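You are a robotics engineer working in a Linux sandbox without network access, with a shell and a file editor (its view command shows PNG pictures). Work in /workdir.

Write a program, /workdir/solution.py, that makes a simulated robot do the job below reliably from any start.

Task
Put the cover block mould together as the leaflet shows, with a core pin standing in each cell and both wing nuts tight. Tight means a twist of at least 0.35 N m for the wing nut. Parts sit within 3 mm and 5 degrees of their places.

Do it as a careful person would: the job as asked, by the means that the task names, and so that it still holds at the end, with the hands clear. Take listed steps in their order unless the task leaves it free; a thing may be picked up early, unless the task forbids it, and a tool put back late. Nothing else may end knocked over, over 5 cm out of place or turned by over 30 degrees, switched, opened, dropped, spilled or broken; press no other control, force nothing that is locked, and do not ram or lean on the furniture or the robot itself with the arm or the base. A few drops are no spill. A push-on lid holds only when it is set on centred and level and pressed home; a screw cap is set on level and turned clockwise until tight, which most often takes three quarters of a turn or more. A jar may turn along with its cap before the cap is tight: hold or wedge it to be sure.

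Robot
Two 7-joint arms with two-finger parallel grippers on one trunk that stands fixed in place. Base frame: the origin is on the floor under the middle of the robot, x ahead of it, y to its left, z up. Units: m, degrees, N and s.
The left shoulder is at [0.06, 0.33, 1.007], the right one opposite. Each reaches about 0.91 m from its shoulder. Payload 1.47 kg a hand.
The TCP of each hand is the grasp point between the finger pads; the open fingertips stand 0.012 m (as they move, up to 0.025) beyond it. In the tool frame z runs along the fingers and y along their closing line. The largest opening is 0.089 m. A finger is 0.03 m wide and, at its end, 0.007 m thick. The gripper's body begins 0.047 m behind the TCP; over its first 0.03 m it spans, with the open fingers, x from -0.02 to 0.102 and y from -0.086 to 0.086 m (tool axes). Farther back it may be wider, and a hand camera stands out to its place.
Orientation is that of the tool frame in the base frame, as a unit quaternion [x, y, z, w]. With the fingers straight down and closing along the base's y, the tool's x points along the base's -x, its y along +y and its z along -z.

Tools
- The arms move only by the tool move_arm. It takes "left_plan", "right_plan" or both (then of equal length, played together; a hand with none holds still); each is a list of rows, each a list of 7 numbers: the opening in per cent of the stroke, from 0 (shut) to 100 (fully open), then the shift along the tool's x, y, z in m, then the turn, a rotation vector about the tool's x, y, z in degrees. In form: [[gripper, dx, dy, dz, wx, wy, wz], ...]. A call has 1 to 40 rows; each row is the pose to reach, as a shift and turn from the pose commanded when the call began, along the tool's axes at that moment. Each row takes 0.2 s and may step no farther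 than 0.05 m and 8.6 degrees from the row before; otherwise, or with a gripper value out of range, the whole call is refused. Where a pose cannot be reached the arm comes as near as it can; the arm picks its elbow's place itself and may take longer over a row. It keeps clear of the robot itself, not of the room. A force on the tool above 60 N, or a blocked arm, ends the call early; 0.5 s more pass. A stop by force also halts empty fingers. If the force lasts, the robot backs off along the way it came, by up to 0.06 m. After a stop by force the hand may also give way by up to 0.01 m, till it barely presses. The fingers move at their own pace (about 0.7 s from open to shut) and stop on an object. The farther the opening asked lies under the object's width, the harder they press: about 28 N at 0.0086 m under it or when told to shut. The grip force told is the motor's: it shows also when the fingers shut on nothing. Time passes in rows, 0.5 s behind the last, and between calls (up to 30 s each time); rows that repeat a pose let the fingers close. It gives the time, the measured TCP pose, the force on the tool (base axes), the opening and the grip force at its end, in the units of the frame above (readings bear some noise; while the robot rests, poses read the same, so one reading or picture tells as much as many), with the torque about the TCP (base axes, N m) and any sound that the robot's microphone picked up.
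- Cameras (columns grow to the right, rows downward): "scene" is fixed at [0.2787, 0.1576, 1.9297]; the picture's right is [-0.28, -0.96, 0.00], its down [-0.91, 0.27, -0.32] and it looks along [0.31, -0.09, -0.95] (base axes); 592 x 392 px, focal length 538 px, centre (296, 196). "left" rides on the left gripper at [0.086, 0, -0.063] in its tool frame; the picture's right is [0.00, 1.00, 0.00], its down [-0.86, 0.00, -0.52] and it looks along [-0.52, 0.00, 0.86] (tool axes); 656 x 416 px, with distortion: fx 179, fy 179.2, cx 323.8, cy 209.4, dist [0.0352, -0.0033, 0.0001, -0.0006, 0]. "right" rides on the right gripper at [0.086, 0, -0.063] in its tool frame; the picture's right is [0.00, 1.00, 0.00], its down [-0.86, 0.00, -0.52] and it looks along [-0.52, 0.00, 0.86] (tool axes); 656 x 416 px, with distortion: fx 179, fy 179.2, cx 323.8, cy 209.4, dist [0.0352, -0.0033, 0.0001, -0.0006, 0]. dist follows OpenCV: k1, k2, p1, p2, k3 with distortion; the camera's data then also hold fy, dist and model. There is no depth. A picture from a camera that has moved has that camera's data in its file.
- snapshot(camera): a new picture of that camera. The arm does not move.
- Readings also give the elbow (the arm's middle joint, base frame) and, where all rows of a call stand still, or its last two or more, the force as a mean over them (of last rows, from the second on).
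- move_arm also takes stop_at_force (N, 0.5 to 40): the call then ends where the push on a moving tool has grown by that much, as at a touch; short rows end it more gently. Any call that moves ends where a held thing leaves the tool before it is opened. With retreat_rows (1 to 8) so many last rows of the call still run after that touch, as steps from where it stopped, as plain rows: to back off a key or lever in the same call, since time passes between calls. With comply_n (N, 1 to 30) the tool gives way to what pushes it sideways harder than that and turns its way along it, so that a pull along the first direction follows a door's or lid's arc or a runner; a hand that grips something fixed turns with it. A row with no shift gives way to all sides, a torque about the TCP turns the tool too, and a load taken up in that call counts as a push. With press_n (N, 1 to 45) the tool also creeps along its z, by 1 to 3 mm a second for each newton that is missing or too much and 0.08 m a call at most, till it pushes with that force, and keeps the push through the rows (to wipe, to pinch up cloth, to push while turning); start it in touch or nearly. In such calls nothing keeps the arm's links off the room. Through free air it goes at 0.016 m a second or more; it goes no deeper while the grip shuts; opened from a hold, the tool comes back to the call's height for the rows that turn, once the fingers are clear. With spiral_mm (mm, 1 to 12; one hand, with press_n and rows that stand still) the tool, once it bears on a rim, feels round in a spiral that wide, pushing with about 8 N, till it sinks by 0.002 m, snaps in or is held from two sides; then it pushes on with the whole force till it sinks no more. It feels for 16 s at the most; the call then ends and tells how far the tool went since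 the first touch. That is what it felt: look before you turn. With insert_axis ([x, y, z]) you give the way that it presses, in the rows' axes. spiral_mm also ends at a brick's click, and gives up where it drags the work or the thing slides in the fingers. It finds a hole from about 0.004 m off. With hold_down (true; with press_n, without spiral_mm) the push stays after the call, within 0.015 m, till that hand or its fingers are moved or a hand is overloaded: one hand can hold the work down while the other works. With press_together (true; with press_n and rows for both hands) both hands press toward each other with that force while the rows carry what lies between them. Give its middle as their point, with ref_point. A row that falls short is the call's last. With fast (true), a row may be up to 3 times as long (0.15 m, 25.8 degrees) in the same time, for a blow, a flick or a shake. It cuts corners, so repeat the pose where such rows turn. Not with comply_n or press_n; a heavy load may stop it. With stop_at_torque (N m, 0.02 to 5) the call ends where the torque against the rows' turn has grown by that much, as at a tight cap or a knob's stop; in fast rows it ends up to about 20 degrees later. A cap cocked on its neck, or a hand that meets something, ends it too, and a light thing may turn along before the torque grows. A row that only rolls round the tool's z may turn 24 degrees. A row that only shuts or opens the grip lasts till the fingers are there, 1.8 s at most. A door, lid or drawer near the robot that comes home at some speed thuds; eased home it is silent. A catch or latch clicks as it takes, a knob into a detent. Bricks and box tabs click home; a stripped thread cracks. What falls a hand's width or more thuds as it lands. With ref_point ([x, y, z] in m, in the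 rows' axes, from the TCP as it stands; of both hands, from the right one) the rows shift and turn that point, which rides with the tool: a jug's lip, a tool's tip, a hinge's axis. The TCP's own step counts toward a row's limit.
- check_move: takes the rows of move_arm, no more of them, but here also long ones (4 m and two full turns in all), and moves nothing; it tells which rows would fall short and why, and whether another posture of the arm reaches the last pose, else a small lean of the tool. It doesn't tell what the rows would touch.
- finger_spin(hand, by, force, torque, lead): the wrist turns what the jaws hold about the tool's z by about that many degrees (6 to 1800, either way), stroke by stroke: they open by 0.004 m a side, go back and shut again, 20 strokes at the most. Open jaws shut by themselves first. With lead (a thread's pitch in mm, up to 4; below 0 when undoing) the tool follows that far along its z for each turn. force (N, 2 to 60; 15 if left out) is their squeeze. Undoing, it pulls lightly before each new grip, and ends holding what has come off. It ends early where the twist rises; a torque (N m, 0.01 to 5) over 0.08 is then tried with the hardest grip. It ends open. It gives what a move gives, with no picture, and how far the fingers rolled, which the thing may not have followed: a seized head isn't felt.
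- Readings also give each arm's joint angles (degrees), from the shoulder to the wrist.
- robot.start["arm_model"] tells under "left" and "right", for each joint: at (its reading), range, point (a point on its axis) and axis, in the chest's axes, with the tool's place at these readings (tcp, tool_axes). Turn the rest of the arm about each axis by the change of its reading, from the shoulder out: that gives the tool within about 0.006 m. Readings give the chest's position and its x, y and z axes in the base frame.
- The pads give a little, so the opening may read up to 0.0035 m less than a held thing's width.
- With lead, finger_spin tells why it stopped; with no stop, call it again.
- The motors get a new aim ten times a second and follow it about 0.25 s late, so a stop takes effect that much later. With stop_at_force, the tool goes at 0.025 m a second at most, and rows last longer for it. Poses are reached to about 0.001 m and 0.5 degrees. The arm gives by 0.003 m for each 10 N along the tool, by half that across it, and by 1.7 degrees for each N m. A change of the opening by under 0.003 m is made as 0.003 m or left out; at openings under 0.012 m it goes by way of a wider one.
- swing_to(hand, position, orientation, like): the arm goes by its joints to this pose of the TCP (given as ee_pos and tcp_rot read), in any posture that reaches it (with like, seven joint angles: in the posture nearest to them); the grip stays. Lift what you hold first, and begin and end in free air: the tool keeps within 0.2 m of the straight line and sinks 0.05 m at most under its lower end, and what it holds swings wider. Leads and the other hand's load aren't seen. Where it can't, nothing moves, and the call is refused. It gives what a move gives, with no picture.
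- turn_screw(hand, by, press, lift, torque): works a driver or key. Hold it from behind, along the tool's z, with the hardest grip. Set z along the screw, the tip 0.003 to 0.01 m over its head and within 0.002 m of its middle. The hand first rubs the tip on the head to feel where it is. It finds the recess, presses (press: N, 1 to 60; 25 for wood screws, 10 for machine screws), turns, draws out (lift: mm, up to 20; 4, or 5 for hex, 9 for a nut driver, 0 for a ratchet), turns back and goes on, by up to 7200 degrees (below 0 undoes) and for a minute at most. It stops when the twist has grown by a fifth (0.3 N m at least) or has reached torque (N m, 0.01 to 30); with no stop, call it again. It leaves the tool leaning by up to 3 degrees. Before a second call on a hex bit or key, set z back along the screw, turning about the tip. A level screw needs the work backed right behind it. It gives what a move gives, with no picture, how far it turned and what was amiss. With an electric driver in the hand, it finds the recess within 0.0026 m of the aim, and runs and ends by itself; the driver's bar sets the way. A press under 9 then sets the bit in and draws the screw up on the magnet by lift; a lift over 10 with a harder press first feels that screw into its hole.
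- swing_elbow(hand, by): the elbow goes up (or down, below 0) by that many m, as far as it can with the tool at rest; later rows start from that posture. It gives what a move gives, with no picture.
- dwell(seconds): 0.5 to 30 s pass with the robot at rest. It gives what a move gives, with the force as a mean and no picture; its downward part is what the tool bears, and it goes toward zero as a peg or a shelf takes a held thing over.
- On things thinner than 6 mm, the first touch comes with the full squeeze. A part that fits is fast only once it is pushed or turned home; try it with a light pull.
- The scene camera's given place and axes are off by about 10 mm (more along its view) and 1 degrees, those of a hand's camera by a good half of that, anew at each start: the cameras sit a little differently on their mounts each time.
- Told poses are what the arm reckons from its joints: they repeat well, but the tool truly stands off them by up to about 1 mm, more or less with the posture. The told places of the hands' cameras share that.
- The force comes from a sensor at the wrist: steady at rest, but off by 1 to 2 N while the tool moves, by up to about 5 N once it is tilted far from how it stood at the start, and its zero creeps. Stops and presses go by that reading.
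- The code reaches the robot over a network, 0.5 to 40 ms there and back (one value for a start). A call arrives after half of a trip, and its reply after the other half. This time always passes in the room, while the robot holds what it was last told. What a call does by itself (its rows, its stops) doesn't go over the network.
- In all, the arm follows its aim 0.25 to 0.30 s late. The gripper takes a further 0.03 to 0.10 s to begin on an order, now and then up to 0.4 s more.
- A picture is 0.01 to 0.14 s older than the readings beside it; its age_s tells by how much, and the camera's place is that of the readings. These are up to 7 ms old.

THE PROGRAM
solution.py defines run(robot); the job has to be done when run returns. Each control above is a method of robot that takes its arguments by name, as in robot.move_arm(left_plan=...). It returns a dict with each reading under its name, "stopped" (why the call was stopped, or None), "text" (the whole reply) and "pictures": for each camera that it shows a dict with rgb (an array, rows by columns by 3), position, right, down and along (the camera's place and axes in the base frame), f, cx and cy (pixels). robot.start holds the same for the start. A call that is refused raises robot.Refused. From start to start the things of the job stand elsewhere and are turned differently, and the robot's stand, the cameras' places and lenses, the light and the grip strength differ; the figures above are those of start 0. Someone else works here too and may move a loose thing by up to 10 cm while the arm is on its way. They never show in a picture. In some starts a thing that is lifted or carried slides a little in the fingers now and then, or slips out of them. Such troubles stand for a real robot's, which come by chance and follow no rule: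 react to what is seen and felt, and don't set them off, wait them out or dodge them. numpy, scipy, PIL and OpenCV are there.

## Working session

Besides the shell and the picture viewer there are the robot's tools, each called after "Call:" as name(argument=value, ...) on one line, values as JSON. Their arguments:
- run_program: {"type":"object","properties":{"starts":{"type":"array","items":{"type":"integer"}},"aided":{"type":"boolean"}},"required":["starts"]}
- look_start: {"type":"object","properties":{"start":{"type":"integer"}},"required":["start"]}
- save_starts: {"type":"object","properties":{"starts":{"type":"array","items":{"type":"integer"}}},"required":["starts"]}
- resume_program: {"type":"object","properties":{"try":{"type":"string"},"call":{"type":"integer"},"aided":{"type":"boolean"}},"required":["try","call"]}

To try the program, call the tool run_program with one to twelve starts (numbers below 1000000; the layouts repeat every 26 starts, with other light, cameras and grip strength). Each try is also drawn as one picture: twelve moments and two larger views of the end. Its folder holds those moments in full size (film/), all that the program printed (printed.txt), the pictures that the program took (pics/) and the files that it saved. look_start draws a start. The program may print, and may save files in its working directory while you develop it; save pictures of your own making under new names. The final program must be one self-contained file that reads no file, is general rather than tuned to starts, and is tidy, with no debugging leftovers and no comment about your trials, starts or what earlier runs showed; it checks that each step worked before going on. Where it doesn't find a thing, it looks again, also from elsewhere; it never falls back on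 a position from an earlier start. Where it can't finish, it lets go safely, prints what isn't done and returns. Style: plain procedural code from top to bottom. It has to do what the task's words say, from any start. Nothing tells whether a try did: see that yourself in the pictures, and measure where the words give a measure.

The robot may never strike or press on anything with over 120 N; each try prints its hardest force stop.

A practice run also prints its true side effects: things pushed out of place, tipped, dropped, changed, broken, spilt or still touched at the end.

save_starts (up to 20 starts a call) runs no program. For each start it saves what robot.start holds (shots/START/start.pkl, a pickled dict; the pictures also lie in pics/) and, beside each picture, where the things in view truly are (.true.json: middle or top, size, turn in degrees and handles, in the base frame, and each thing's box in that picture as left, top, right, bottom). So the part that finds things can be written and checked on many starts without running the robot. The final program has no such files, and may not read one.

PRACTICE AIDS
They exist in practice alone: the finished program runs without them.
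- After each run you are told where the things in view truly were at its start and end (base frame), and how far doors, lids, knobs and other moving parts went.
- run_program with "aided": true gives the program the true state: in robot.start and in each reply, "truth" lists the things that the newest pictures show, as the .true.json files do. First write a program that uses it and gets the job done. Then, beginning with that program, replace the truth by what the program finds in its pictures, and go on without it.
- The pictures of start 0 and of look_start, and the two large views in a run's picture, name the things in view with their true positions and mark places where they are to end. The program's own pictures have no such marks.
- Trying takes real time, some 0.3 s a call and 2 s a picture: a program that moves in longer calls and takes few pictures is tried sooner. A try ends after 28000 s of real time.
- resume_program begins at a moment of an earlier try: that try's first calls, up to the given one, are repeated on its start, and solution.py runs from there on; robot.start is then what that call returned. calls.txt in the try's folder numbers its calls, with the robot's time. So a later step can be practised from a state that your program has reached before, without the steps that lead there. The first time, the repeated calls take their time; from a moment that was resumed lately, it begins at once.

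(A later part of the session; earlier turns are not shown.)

Call:
run_program(starts=[0], aided=true)

```text
start 0: the program ran to its end; ended at 44 s after 42 calls; force stops 0; side effects: none; picture: runs/004_start0/film.png
truly, at the start (base frame, m): mould side middle [0.647, 0.254, 0.757], turned -13.0 degrees; divider plate middle [0.595, -0.158, 0.772], turned -86.0 degrees; end block middle [0.756, 0.151, 0.761], turned -119.0 degrees; mould side middle [0.674, 0.443, 0.757], turned -160.0 degrees; divider plate middle [0.598, -0.204, 0.772], turned -86.0 degrees; end block middle [0.471, -0.251, 0.761], turned -62.0 degrees; core pin middle [0.695, -0.148, 0.779], turned -86.0 degrees; core pin middle [0.698, -0.194, 0.779], turned -86.0 degrees; core pin middle [0.701, -0.24, 0.779], turned -86.0 degrees; wing nut middle [0.489, 0.383, 0.75], turned 13.0 degrees; wing nut middle [0.761, -0.158, 0.75], turned 61.0 degrees
truly, at the end (base frame, m): mould side middle [0.647, 0.254, 0.757], turned -13.0 degrees; divider plate middle [0.595, -0.158, 0.772], turned -86.0 degrees; end block middle [0.756, 0.151, 0.761], turned -119.0 degrees; mould side middle [0.674, 0.443, 0.757], turned -160.0 degrees; divider plate middle [0.598, -0.204, 0.772], turned -86.0 degrees; end block middle [0.477, -0.168, 0.761], turned -64.0 degrees; core pin middle [0.695, -0.148, 0.779], turned -86.0 degrees; core pin middle [0.698, -0.194, 0.779], turned -86.0 degrees; core pin middle [0.701, -0.24, 0.779], turned -86.0 degrees; wing nut middle [0.489, 0.383, 0.75], turned 13.0 degrees; wing nut middle [0.761, -0.158, 0.75], turned 61.0 degrees; concrete cover block middle [0.963, -0.251, 0.758], turned -78.0 degrees; concrete cover block middle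 [0.948, -0.332, 0.758], turned -100.0 degrees; leaflet middle [0.934, 0.089, 0.868], turned -83.0 degrees; concrete cover block middle [1.037, -0.306, 0.758], turned -55.0 degrees
.3, -159.8] t 9.3 []
go left [0.66 0.05 0.86] err [-0.1 -0.2 -0.5] [0.11 0.23 0.11] None [0.0, -0.2, 0.0] 0.0887 [34.8, 45.6, -15.3, 69.8, 11.9, 66.4, -160.8] t 10.5 []
go left [0.66 0.05 0.86] err [1.1 1.5 0.8] [ 0.08 -0.08 40.56] None [0.0, 0.4, 0.1] 0.0887 [-12.0, 82.6, 96.2, 65.1, -86.0, 98.8, -175.5] t 12.7 []
go left [0.647 0.254 0.86 ] err [-2.  -2.1 -0.4] [0.01 0.11 0.03] None [0.0, -0.2, 0.0] 0.0887 [-44.4, 84.1, 99.0, 89.6, -84.1, 99.1, -146.9] t 14.5 []
go left [0.647 0.254 0.81 ] err [ 0.8  0.8 -0.7] [-0.1   0.13  0.14] None [-0.1, 0.0, 0.0] 0.0887 [-45.3, 87.8, 95.1, 91.1, -87.6, 95.1, -146.9] t 16.4 []
go left [0.647 0.254 0.81 ] err [ 0.2  1.1 -1.6] [-0.07  0.09 61.31] None [0.0, 0.1, 0.1] 0.0887 [-45.4, 89.1, 96.2, 91.3, -88.9, 96.1, -175.6] t 18.0 []
go left [0.489 0.383 0.83 ] err [ 0.5 -1.1  1.3] [ 0.   -0.11  0.  ] None [0.0, 0.0, 0.1] 0.0887 [-84.1, 91.1, 101.5, 128.2, -83.8, 99.6, -135.4] t 20.6 []
go left [0.489 0.383 0.785] err [ 0.1  0.  -0.6] [ 0.13 -0.1   0.33] None [0.1, -0.1, 0.2] 0.0887 [-85.3, 93.5, 95.1, 129.6, -89.5, 96.2, -122.5] t 21.8 []
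go left [0.489 0.383 0.785] err [-0.6  1.   0.2] [-0.07 -0.09 37.59] None [-0.1, 0.1, 0.2] 0.0887 [-85.5, 94.2, 95.5, 129.7, -89.8, 96.8, -175.4] t 24.8 []
go left [0.45 0.45 1.  ] err [-0.5 -1.  -0.2] [0.11 0.   0.  ] None [0.3, 0.0, 0.2] 0.0887 [-91.2, 79.3, 122.0, 118.5, -63.8, 111.7, -144.5] t 26.8 []
go right [ 0.471 -0.251  0.95 ] err [-0.3  0.4  0. ] [0.   0.11 0.  ] None [-0.1, 0.3, 0.0] 0.0887 [-55.8, -19.2, 61.8, 128.5, 19.1, 62.3, 175.4] t 29.5 []
go right [ 0.471 -0.251  0.82 ] err [0.3 0.3 0.5] [-0.06  0.22  0.24] None [-0.1, 0.3, 0.5] 0.0887 [-55.2, 11.5, 65.6, 138.0, -16.9, 38.5, 175.1] t 30.9 []
go right [ 0.471 -0.251  0.82 ] err [ 0.7 -0.4 -0.5] [ 0.24 -0.28 -0.1 ] None [0.0, -0.2, 0.0] 0.0887 [-66.5, 21.2, 76.8, 137.4, -31.7, 41.7, 96.1] t 33.9 []
go right [ 0.595 -0.18   0.86 ] err [ 0.2 -0.5  0.6] [ 0.    0.   -0.33] None [0.4, -0.1, -0.5] 0.0887 [54.0, 30.2, -44.5, 104.2, 25.2, 55.9, 175.3] t 37.5 []
go right [ 0.595 -0.18   0.83 ] err [-0.8  0.1 -0.4] [ 0.   -0.11  0.24] None [0.2, -0.5, -0.2] 0.0887 [52.6, 32.8, -42.2, 105.8, 27.5, 52.0, 173.4] t 38.4 []
go right [ 0.595 -0.18   0.83 ] err [-0.5 -0.3 -0.1] [-0.08 -0.08  0.13] None [0.1, -0.1, 0.1] 0.0887 [38.2, 27.8, -25.2, 106.4, 15.1, 49.0, 91.4] t 41.4 []
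go right [ 0.698 -0.194  0.86 ] err [ 1.   0.2 -0.5] [-0.13  0.34 -0.45] None [-0.1, -0.1, 0.0] 0.0887 [35.9, 48.8, -37.8, 72.1, 29.6, 69.0, 173.5] t 44.4 []
```

```bash
cd /workdir; ls -R runs/004_start0 | head -90; head -c 7000 runs/004_start0/printed.txt; cat runs/004_start0/calls.txt | cut -c1-200 | head
```

```text
runs/004_start0:
calls.txt
film
film.png
pics
printed.txt
shots.pkl
solution.py

runs/004_start0/film:
00_0s.png
01_6s.png
02_13s.png
03_13s.png
04_18s.png
05_25s.png
06_31s.png
07_38s.png
08_44s.png
09_44s.png
10_44s.png
11_44s.png

runs/004_start0/pics:
000_left.json
000_left.png
000_right.json
000_right.png
000_scene.json
000_scene.png
002_left.json
002_left.png
004_left.json
004_left.png
007_left.json
007_left.png
009_left.json
009_left.png
011_left.json
011_left.png
013_left.json
013_left.png
016_left.json
016_left.png
018_left.json
018_left.png
020_left.json
020_left.png
023_left.json
023_left.png
025_left.json
025_left.png
027_left.json
027_left.png
030_left.json
030_left.png
033_right.json
033_right.png
036_right.json
036_right.png
038_right.json
038_right.png
041_right.json
041_right.png
043_right.json
043_right.png
045_right.json
045_right.png
048_right.json
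048_right.png
049_scene.json
049_scene.png
['Refused', '__class__', '__copy__', '__deepcopy__', '__delattr__', '__dict__', '__dir__', '__doc__', '__eq__', '__firstlineno__', '__format__', '__ge__', '__getattr__', '__getattribute__', '__getstate__', '__gt__', '__hash__', '__init__', '__init_subclass__', '__le__', '__lt__', '__module__', '__ne__', '__new__', '__reduce__', '__reduce_ex__', '__repr__', '__setattr__', '__sizeof__', '__static_attributes__', '__str__', '__subclasshook__', '__weakref__', '_answer', '_n', 'start']
[{'name': 'mould side', 'centre': [0.647, 0.254, 0.757], 'size': [0.231, 0.02, 0.037], 'yaw': -13.0, 'tilt': 0, 'foot_top_z': [0.738, 0.775]}, {'name': 'divider plate', 'centre': [0.595, -0.158, 0.772], 'size': [0.006, 0.052, 0.055], 'yaw': -86.0, 'tilt': 0, 'foot_top_z': [0.744, 0.799]}, {'name': 'end block', 'centre': [0.756, 0.151, 0.761], 'size': [0.041, 0.085, 0.046], 'yaw': -119.0, 'tilt': 0, 'foot_top_z': [0.738, 0.784]}, {'name': 'mould side', 'centre': [0.674, 0.443, 0.757], 'size': [0.231, 0.02, 0.037], 'yaw': -160.0, 'tilt': 0, 'foot_top_z': [0.738, 0.775]}, {'name': 'divider plate', 'centre': [0.598, -0.204, 0.772], 'size': [0.006, 0.052, 0.055], 'yaw': -86.0, 'tilt': 0, 'foot_top_z': [0.744, 0.799]}, {'name': 'end block', 'centre': [0.471, -0.251, 0.761], 'size': [0.041, 0.085, 0.046], 'yaw': -62.0, 'tilt': 0, 'foot_top_z': [0.738, 0.784]}, {'name': 'core pin', 'centre': [0.695, -0.148, 0.779], 'size': [0.017, 0.017, 0.07], 'yaw': -86.0, 'tilt': 0, 'foot_top_z': [0.744, 0.814]}, {'name': 'core pin', 'centre': [0.698, -0.194, 0.779], 'size': [0.017, 0.017, 0.07], 'yaw': -86.0, 'tilt': 0, 'foot_top_z': [0.744, 0.814]}, {'name': 'core pin', 'centre': [0.701, -0.24, 0.779], 'size': [0.017, 0.017, 0.07], 'yaw': -86.0, 'tilt': 0, 'foot_top_z': [0.744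, 0.814]}, {'name': 'wing nut', 'centre': [0.489, 0.383, 0.75], 'size': [0.047, 0.02, 0.023], 'yaw': 13.0, 'tilt': 0, 'foot_top_z': [0.738, 0.761]}, {'name': 'wing nut', 'centre': [0.761, -0.158, 0.75], 'size': [0.047, 0.02, 0.023], 'yaw': 61.0, 'tilt': 0, 'foot_top_z': [0.738, 0.761]}]
go left [0.62 0.05 1.  ] err [ 0.2 -0.7  1. ] [0.11 0.11 0.23] None [-0.2, -0.3, 0.5] 0.0887 [47.8, 36.0, -33.9, 66.6, 19.2, 82.9, -163.1] t 2.2 []
time_s: 2.2
left_ee_pos: [0.6202, 0.0493, 1.001]
left_tcp_rot: [-0.002, 1.0, 0.001, -0.001]
left_force: [-0.2, -0.3, 0.5]
left_moment: [0.03, -0.03, -0.01]
left_finger_gap: 0.0887
left_gripper_force: 0.0
left_joint angles: [47.8, 36.0, -33.9, 66.6, 19.2, 82.9, -163.1]
left_elbow: [0.221, 0.1961, 1.218]
right_ee_pos: [0.2626, -0.5423, 1.0911]
right_tcp_rot: [0.0, 1.0, 0.0, 0.0]
right_force: [0.1, 0.0, 0.1]
right_moment: [-0.01, 0.01, 0.0]
right_finger_gap: 0.0887
right_gripper_force: 0.0
right_joint angles: [-41.6, -35.8, -3.2, 128.3, -1.9, 87.4, 135.9]
right_elbow: [-0.038, -0.2471, 1.2749]
left joints allow a turn about the tool's z of: [10.0, -350.0]
chest position: [-0.0002, -0.0003, 1.0069]
chest axes: [[1.0, 0.0, 0.0001], [0.0, 1.0, 0.0], [-0.0001, 0.0, 1.0]]
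dict_keys(['stopped', 'text', 'time_s', 'left_ee_pos', 'left_tcp_rot', 'left_force', 'left_moment', 'left_finger_gap', 'left_gripper_force', 'left_joint angles', 'left_elbow', 'right_ee_pos', 'right_tcp_rot', 'right_force', 'right_moment', 'right_finger_gap', 'right_gripper_force', 'right_joint angles', 'right_elbow', "left joints allow a turn about the tool's z of", 'chest position', 'chest axes', 'truth', 'pictures'])
taken
dict_keys(['stopped', 'text', 'taken', 'truth', 'pictures'])
go left [0.7  0.05 0.98] err [-13.5   0.3   2.6] [ 0.   -0.23 -0.46] None [0.3, 0.1, 0.2] 0.0887 [28.7, 61.7, -25.4, 20.9, 22.5, 99.0, -160.6] t 3.5 []
go left [0.78 0.13 0.9 ] err [-0.2  0.4 -0.6] [-0.15  0.19  0.21] None [0.5, -0.1, 0.4] 0.0887 [30.7, 48.8, -22.8, 66.0, 14.7, 49.0, -169.6] t 5.8 []
go left [ 0.78 -0.03  0.9 ] err [-0.5 34.9 -0.3] [-0.13 -0.28  0.09] None [0.7, 0.0, 0.2] 0.0887 [29.4, 74.9, -19.7, 16.4, 10.6, 71.2, -154.5] t 7.7 []
go left [0.66 0.05 0.9 ] err [-0.2  0.6  0.7] [0.   0.   0.11] None [0.2, 0.1, 0.1] 0.0887 [33.5, 43.2, -13.9, 66.7, 10.0, 71.3, -159.8] t 9.3 []
go left [0.66 0.05 0.86] err [-0.1 -0.2 -0.5] [0.11 0.23 0.11] None [0.0, -0.2, 0.0] 0.0887 [34.8, 45.6, -15.3, 69.8, 11.9, 66.4, -160.8] t 10.5 []
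go left [0.66 0.05 0.86] err [1.1 1.5 0.8] [ 0.08 -0.08 40.56] None [0.0, 0.4, 0.1] 0.0887 [-12.0, 82.6, 96.2, 65.1, -86.0, 98.8, -175.5] t 12.7 []
go left [0.647 0.254 0.86 ] err [-2.  -2.1 -0.4] [0.01 0.11 0.03] None [0.0, -0.2, 0.0] 0.0887 [-44.4, 84.1, 99.0, 89.6, -84.1, 99.1, -146.9] t 14.5 []
go left [0.647 0.254 0.81 ] err [ 0.8  0.8 -0.7] [-0.1   0.13  0.14] None [-0.1, 0.0, 0.0] 0.0887 [-45.3, 87.8, 95.1, 91.1, -87.6, 95.1, -146.9] t 16.4 []
go left [0.647 0.254 0.81 ] err [ 0.2  1.1 -1.6] [-0.07  0.09 61.31] None [0.0, 0.1, 0.1] 0.0887 [-45.4, 89.1, 96.2, 91.3, -88.9, 96.1, -175.6] t 18.0 []
go left [0.489 0.383 0.83 ] err [ 0.5 -1.1  1.3] [ 0.   -0.11  0.  ] None [0.0, 0.0, 0.1] 0.0887 [-84.1, 91.1, 101.5, 128.2, -83.8, 99.6, -135.4] t 20.6 []
go left [0.489 0.383 0.785] err [ 0.1  0.  -0.6] [ 0.13 -0.1   0.33] None [0.1, -0.1, 0.2] 0.0887 [-85.3, 93.5, 95.1, 129.6, -89.5, 96.2, -122.5] t 21.8 []
go left [0.489 0.383 0.785] err [-0.6  1.   0.2] [-0.07 -0.09 37.59] None [-0.1, 0.1, 0.2] 0.0887 [-85.5, 94.2, 95.5, 129.7, -89.8, 96.8, -175.4] t 24.8 []
go left [0.45 0.45 1.  ] err [-0.5 -1.  -0.2] [0.11 0.   0.  ] None [0.3, 0.0, 0.2] 0.0887 [-91.2, 79.3, 122.0, 118.5, -63.8, 111.7, -144.5] t 26.8 []
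go right [ 0.471 -0.251  0.95 ] err [-0.3  0.4  0. ] [0.   0.11 0.  ] None [-0.1, 0.3, 0.0] 0.0887 [-55.8, -19.2, 61.8, 128.5, 19.1, 62.3, 175.4] t 29.5 []
go right [ 0.471 -0.251  0.82 ] err [0.3 0.3 0.5] [-0.06  0.22  0.24] None [-0.1, 0.3, 0.5] 0.0887 [-55.2, 11.5, 65.6, 138.0, -16.9, 38.5, 175.1] t 30.9 []
go right [ 0.471 -0.251  0.82 ] err [ 0.7 -0.4 -0.5] [ 0.24 -0.28 -0.1 ] None [0.0, -0.2, 0.0] 0.0887 [-66.5, 21.2, 76.8, 137.4, -31.7, 41.7, 96.1] t 33.9 []
go right [ 0.595 -0.18   0.86 ] err [ 0.2 -0.5  0.6] [ 0.    0.   -0.33] None [0.4, -0.1, -0.5] 0.0887 [54.0, 30.2, -44.5, 104.2, 25.2, 55.9, 175.3] t 37.5 []
go right [ 0.595 -0.18   0.83 ] err [-0.8  0.1 -0.4] [ 0.   -0.11  0.24] None [0.2, -0.5, -0.2] 0.0887 [52.6, 32.8, -42.2, 105.8, 27.5, 52.0, 173.4] t 38.4 []
go right [ 0.595 -0.18   0.83 ] err [-0.5 -0.3 -0.1] [-0.08 -0.08  0.13] None [0.1, -0.1, 0.1] 0.0887 [38.2, 27.8, -25.2, 106.4, 15.1, 49.0, 91.4] t 41.4 []
go right [ 0.698 -0.194  0.86 ] err [ 1.   0.2 -0.5] [-0.13  0.34 -0.45] None [-0.1, -0.1, 0.0] 0.0887 [35.9, 48.8, -37.8, 72.1, 29.6, 69.0, 173.5] t 44.4 []
1 2.2 s move_arm
2 2.2 s snapshot
3 3.5 s move_arm
4 3.5 s snapshot
5 5.8 s move_arm
6 5.9 s snapshot
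7 7.7 s move_arm
8 7.7 s snapshot
9 9.3 s move_arm
10 9.3 s snapshot
```

View /workdir/runs/004_start0/film.png

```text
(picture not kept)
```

```bash
cd /workdir; cat > dev/mont.py <<'E'
import cv2,numpy as np,sys,glob
# usage: mont.py out cols scale rot files...
out=sys.argv[1]; cols=int(sys.argv[2]); sc=float(sys.argv[3]); rot=int(sys.argv[4]); fs=sys.argv[5:]
ims=[]
for f in fs:
    im=cv2.imread(f)
    if rot: im=im[::-1,::-1].copy()
    im=cv2.resize(im,None,fx=sc,fy=sc,interpolation=cv2.INTER_CUBIC if sc>1 else cv2.INTER_AREA)
    cv2.putText(im,f.split('/')[-1][:-4],(3,14),0,0.5,(0,255,255),1)
    ims.append(im)
H=max(i.shape[0] for i in ims);W=max(i.shape[1] for i in ims)
ims=[cv2.copyMakeBorder(i,0,H-i.shape[0],0,W-i.shape[1],0) for i in ims]
while len(ims)%cols: ims.append(ims[0]*0)
cv2.imwrite(out,np.vstack([np.hstack(ims[i:i+cols]) for i in range(0,len(ims),cols)]))
E
P=runs/004_start0/pics
python3 dev/mont.py tmp/a.png 1 2.5 1 $P/007_left.png $P/009_left.png
python3 dev/mont.py tmp/b.png 2 1.5 1 $P/002_left.png $P/011_left.png $P/013_left.png $P/016_left.png $P/020_left.png $P/023_left.png
python3 dev/mont.py tmp/c.png 2 1.5 1 $P/027_left.png $P/030_left.png $P/036_right.png $P/038_right.png $P/043_right.png $P/045_right.png
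```

```text
(no output)
```

View /workdir/tmp/a.png

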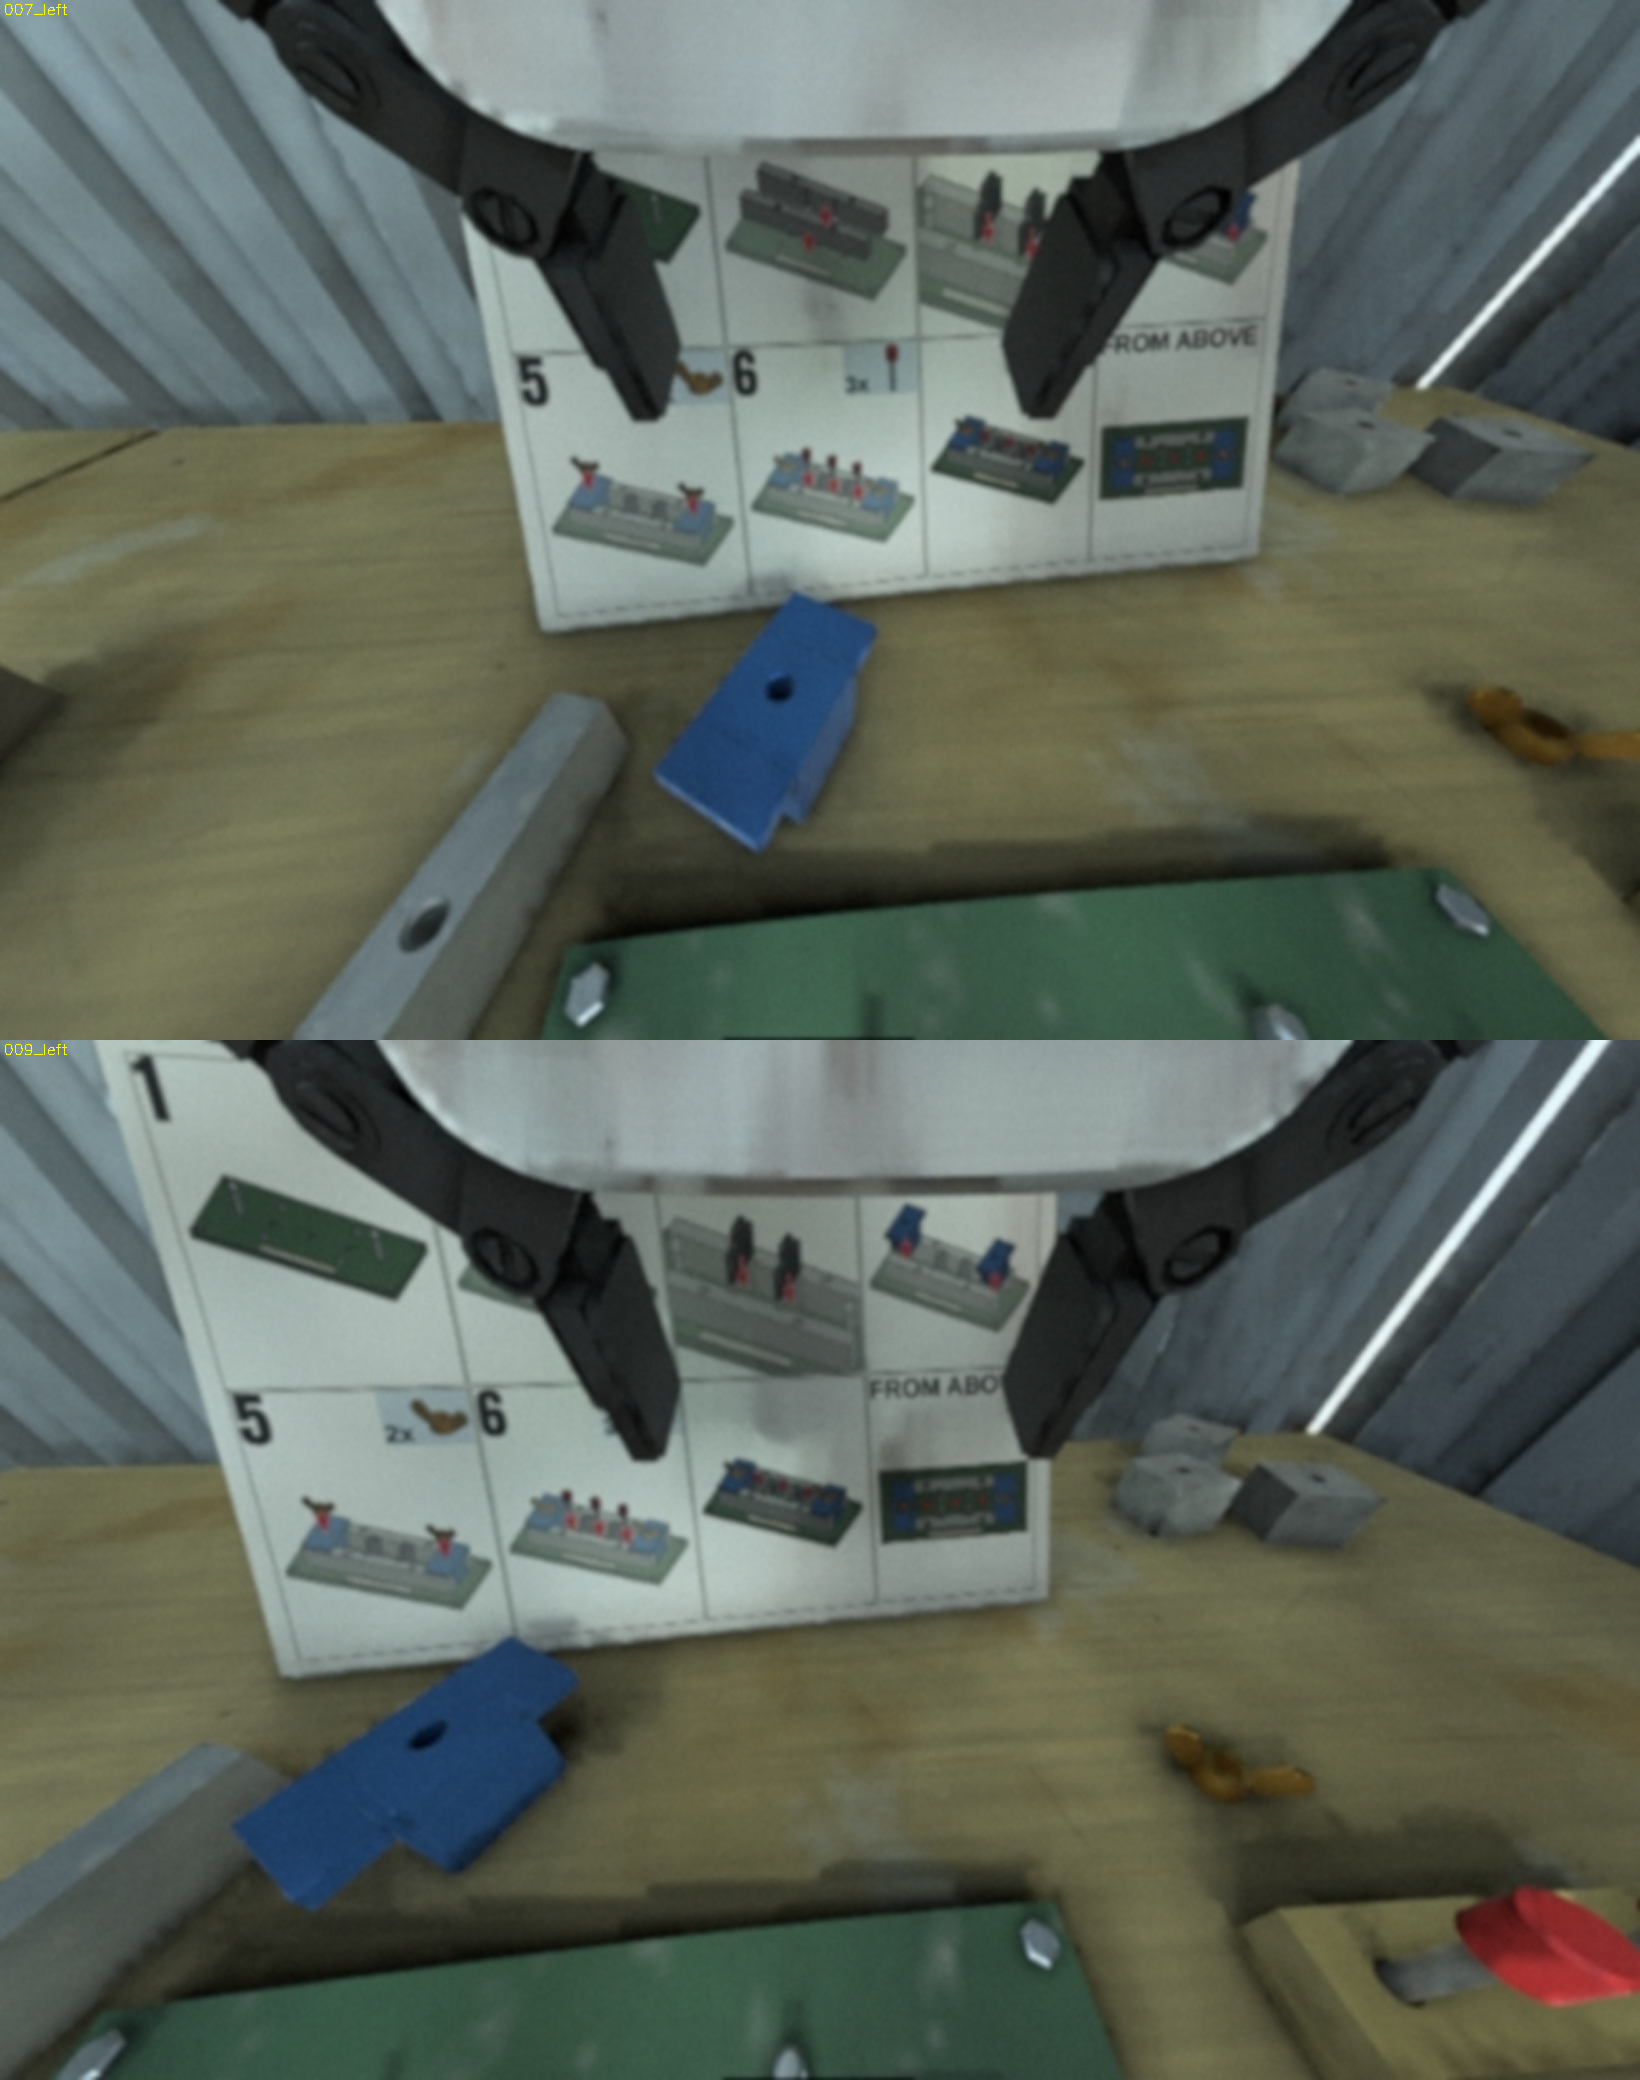

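View /workdir/tmp/b.png

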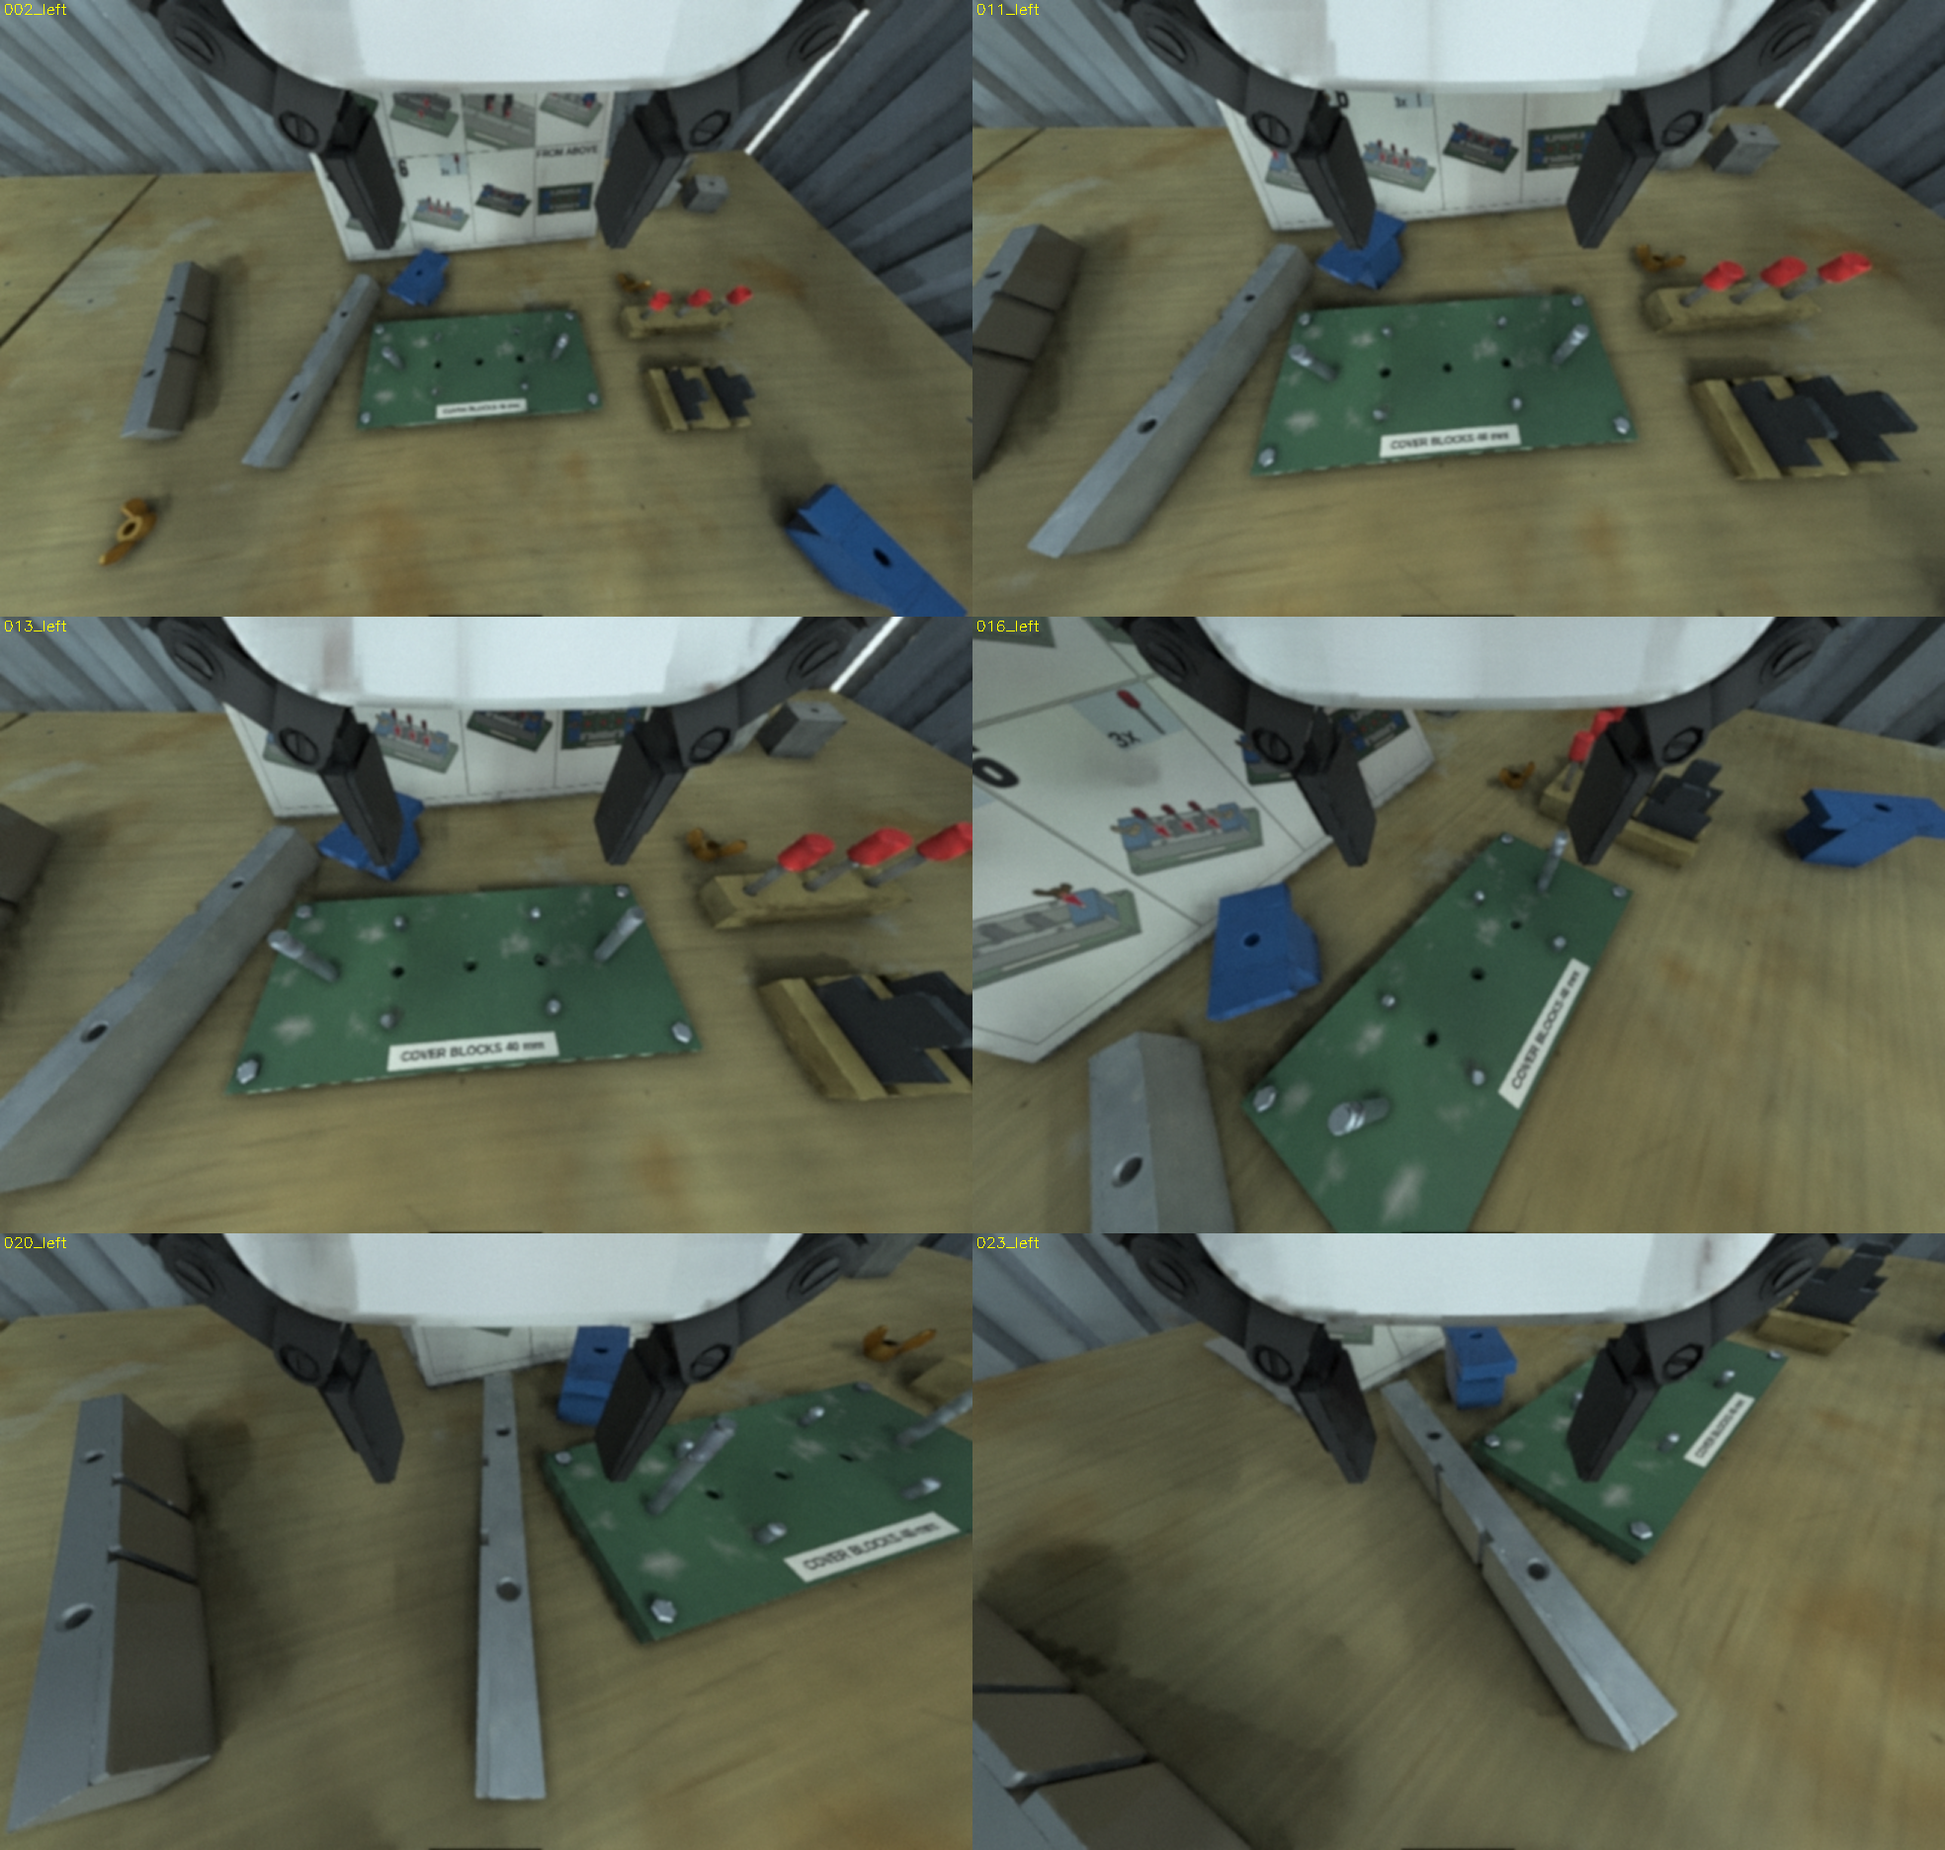

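View /workdir/tmp/c.png

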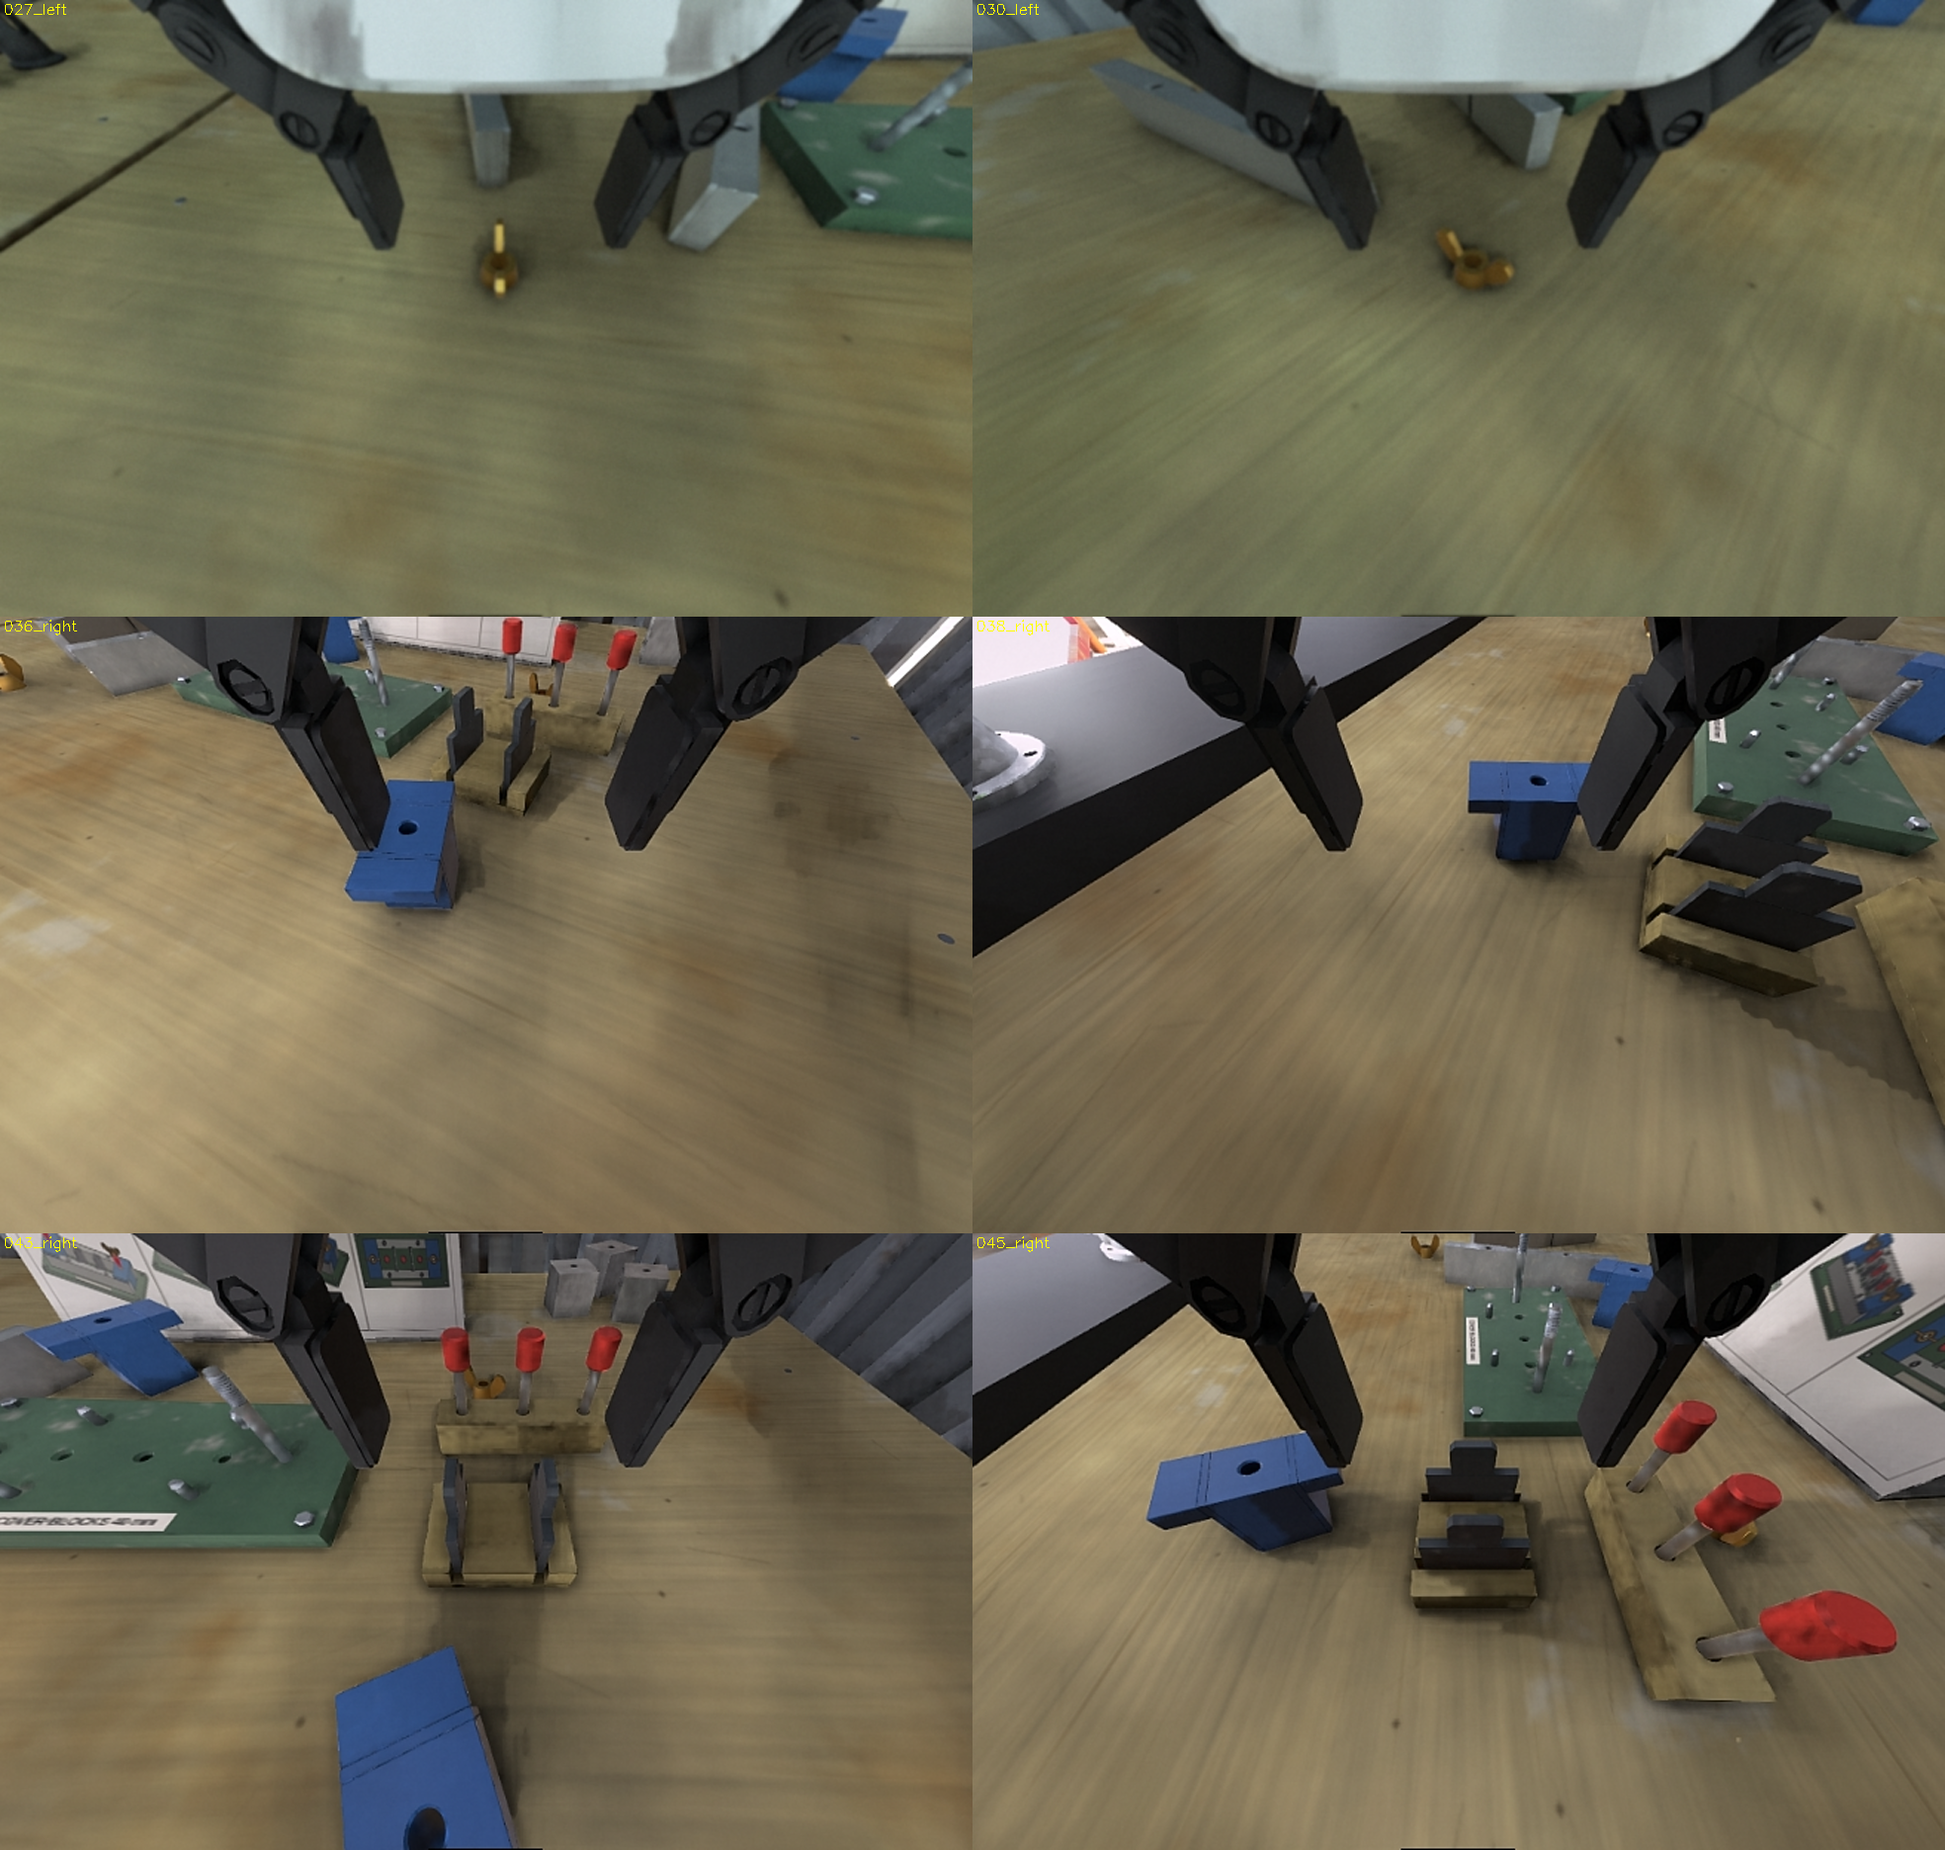

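```bash
cd /workdir; python3 dev/mont.py tmp/a.png 4 0.7 1 $(for s in 1 2 3 4 5 6 7 8 9 10 11 12; do echo shots/$s/pics/000_left.png shots/$s/pics/000_right.png; done)
```

```text
(no output)
```

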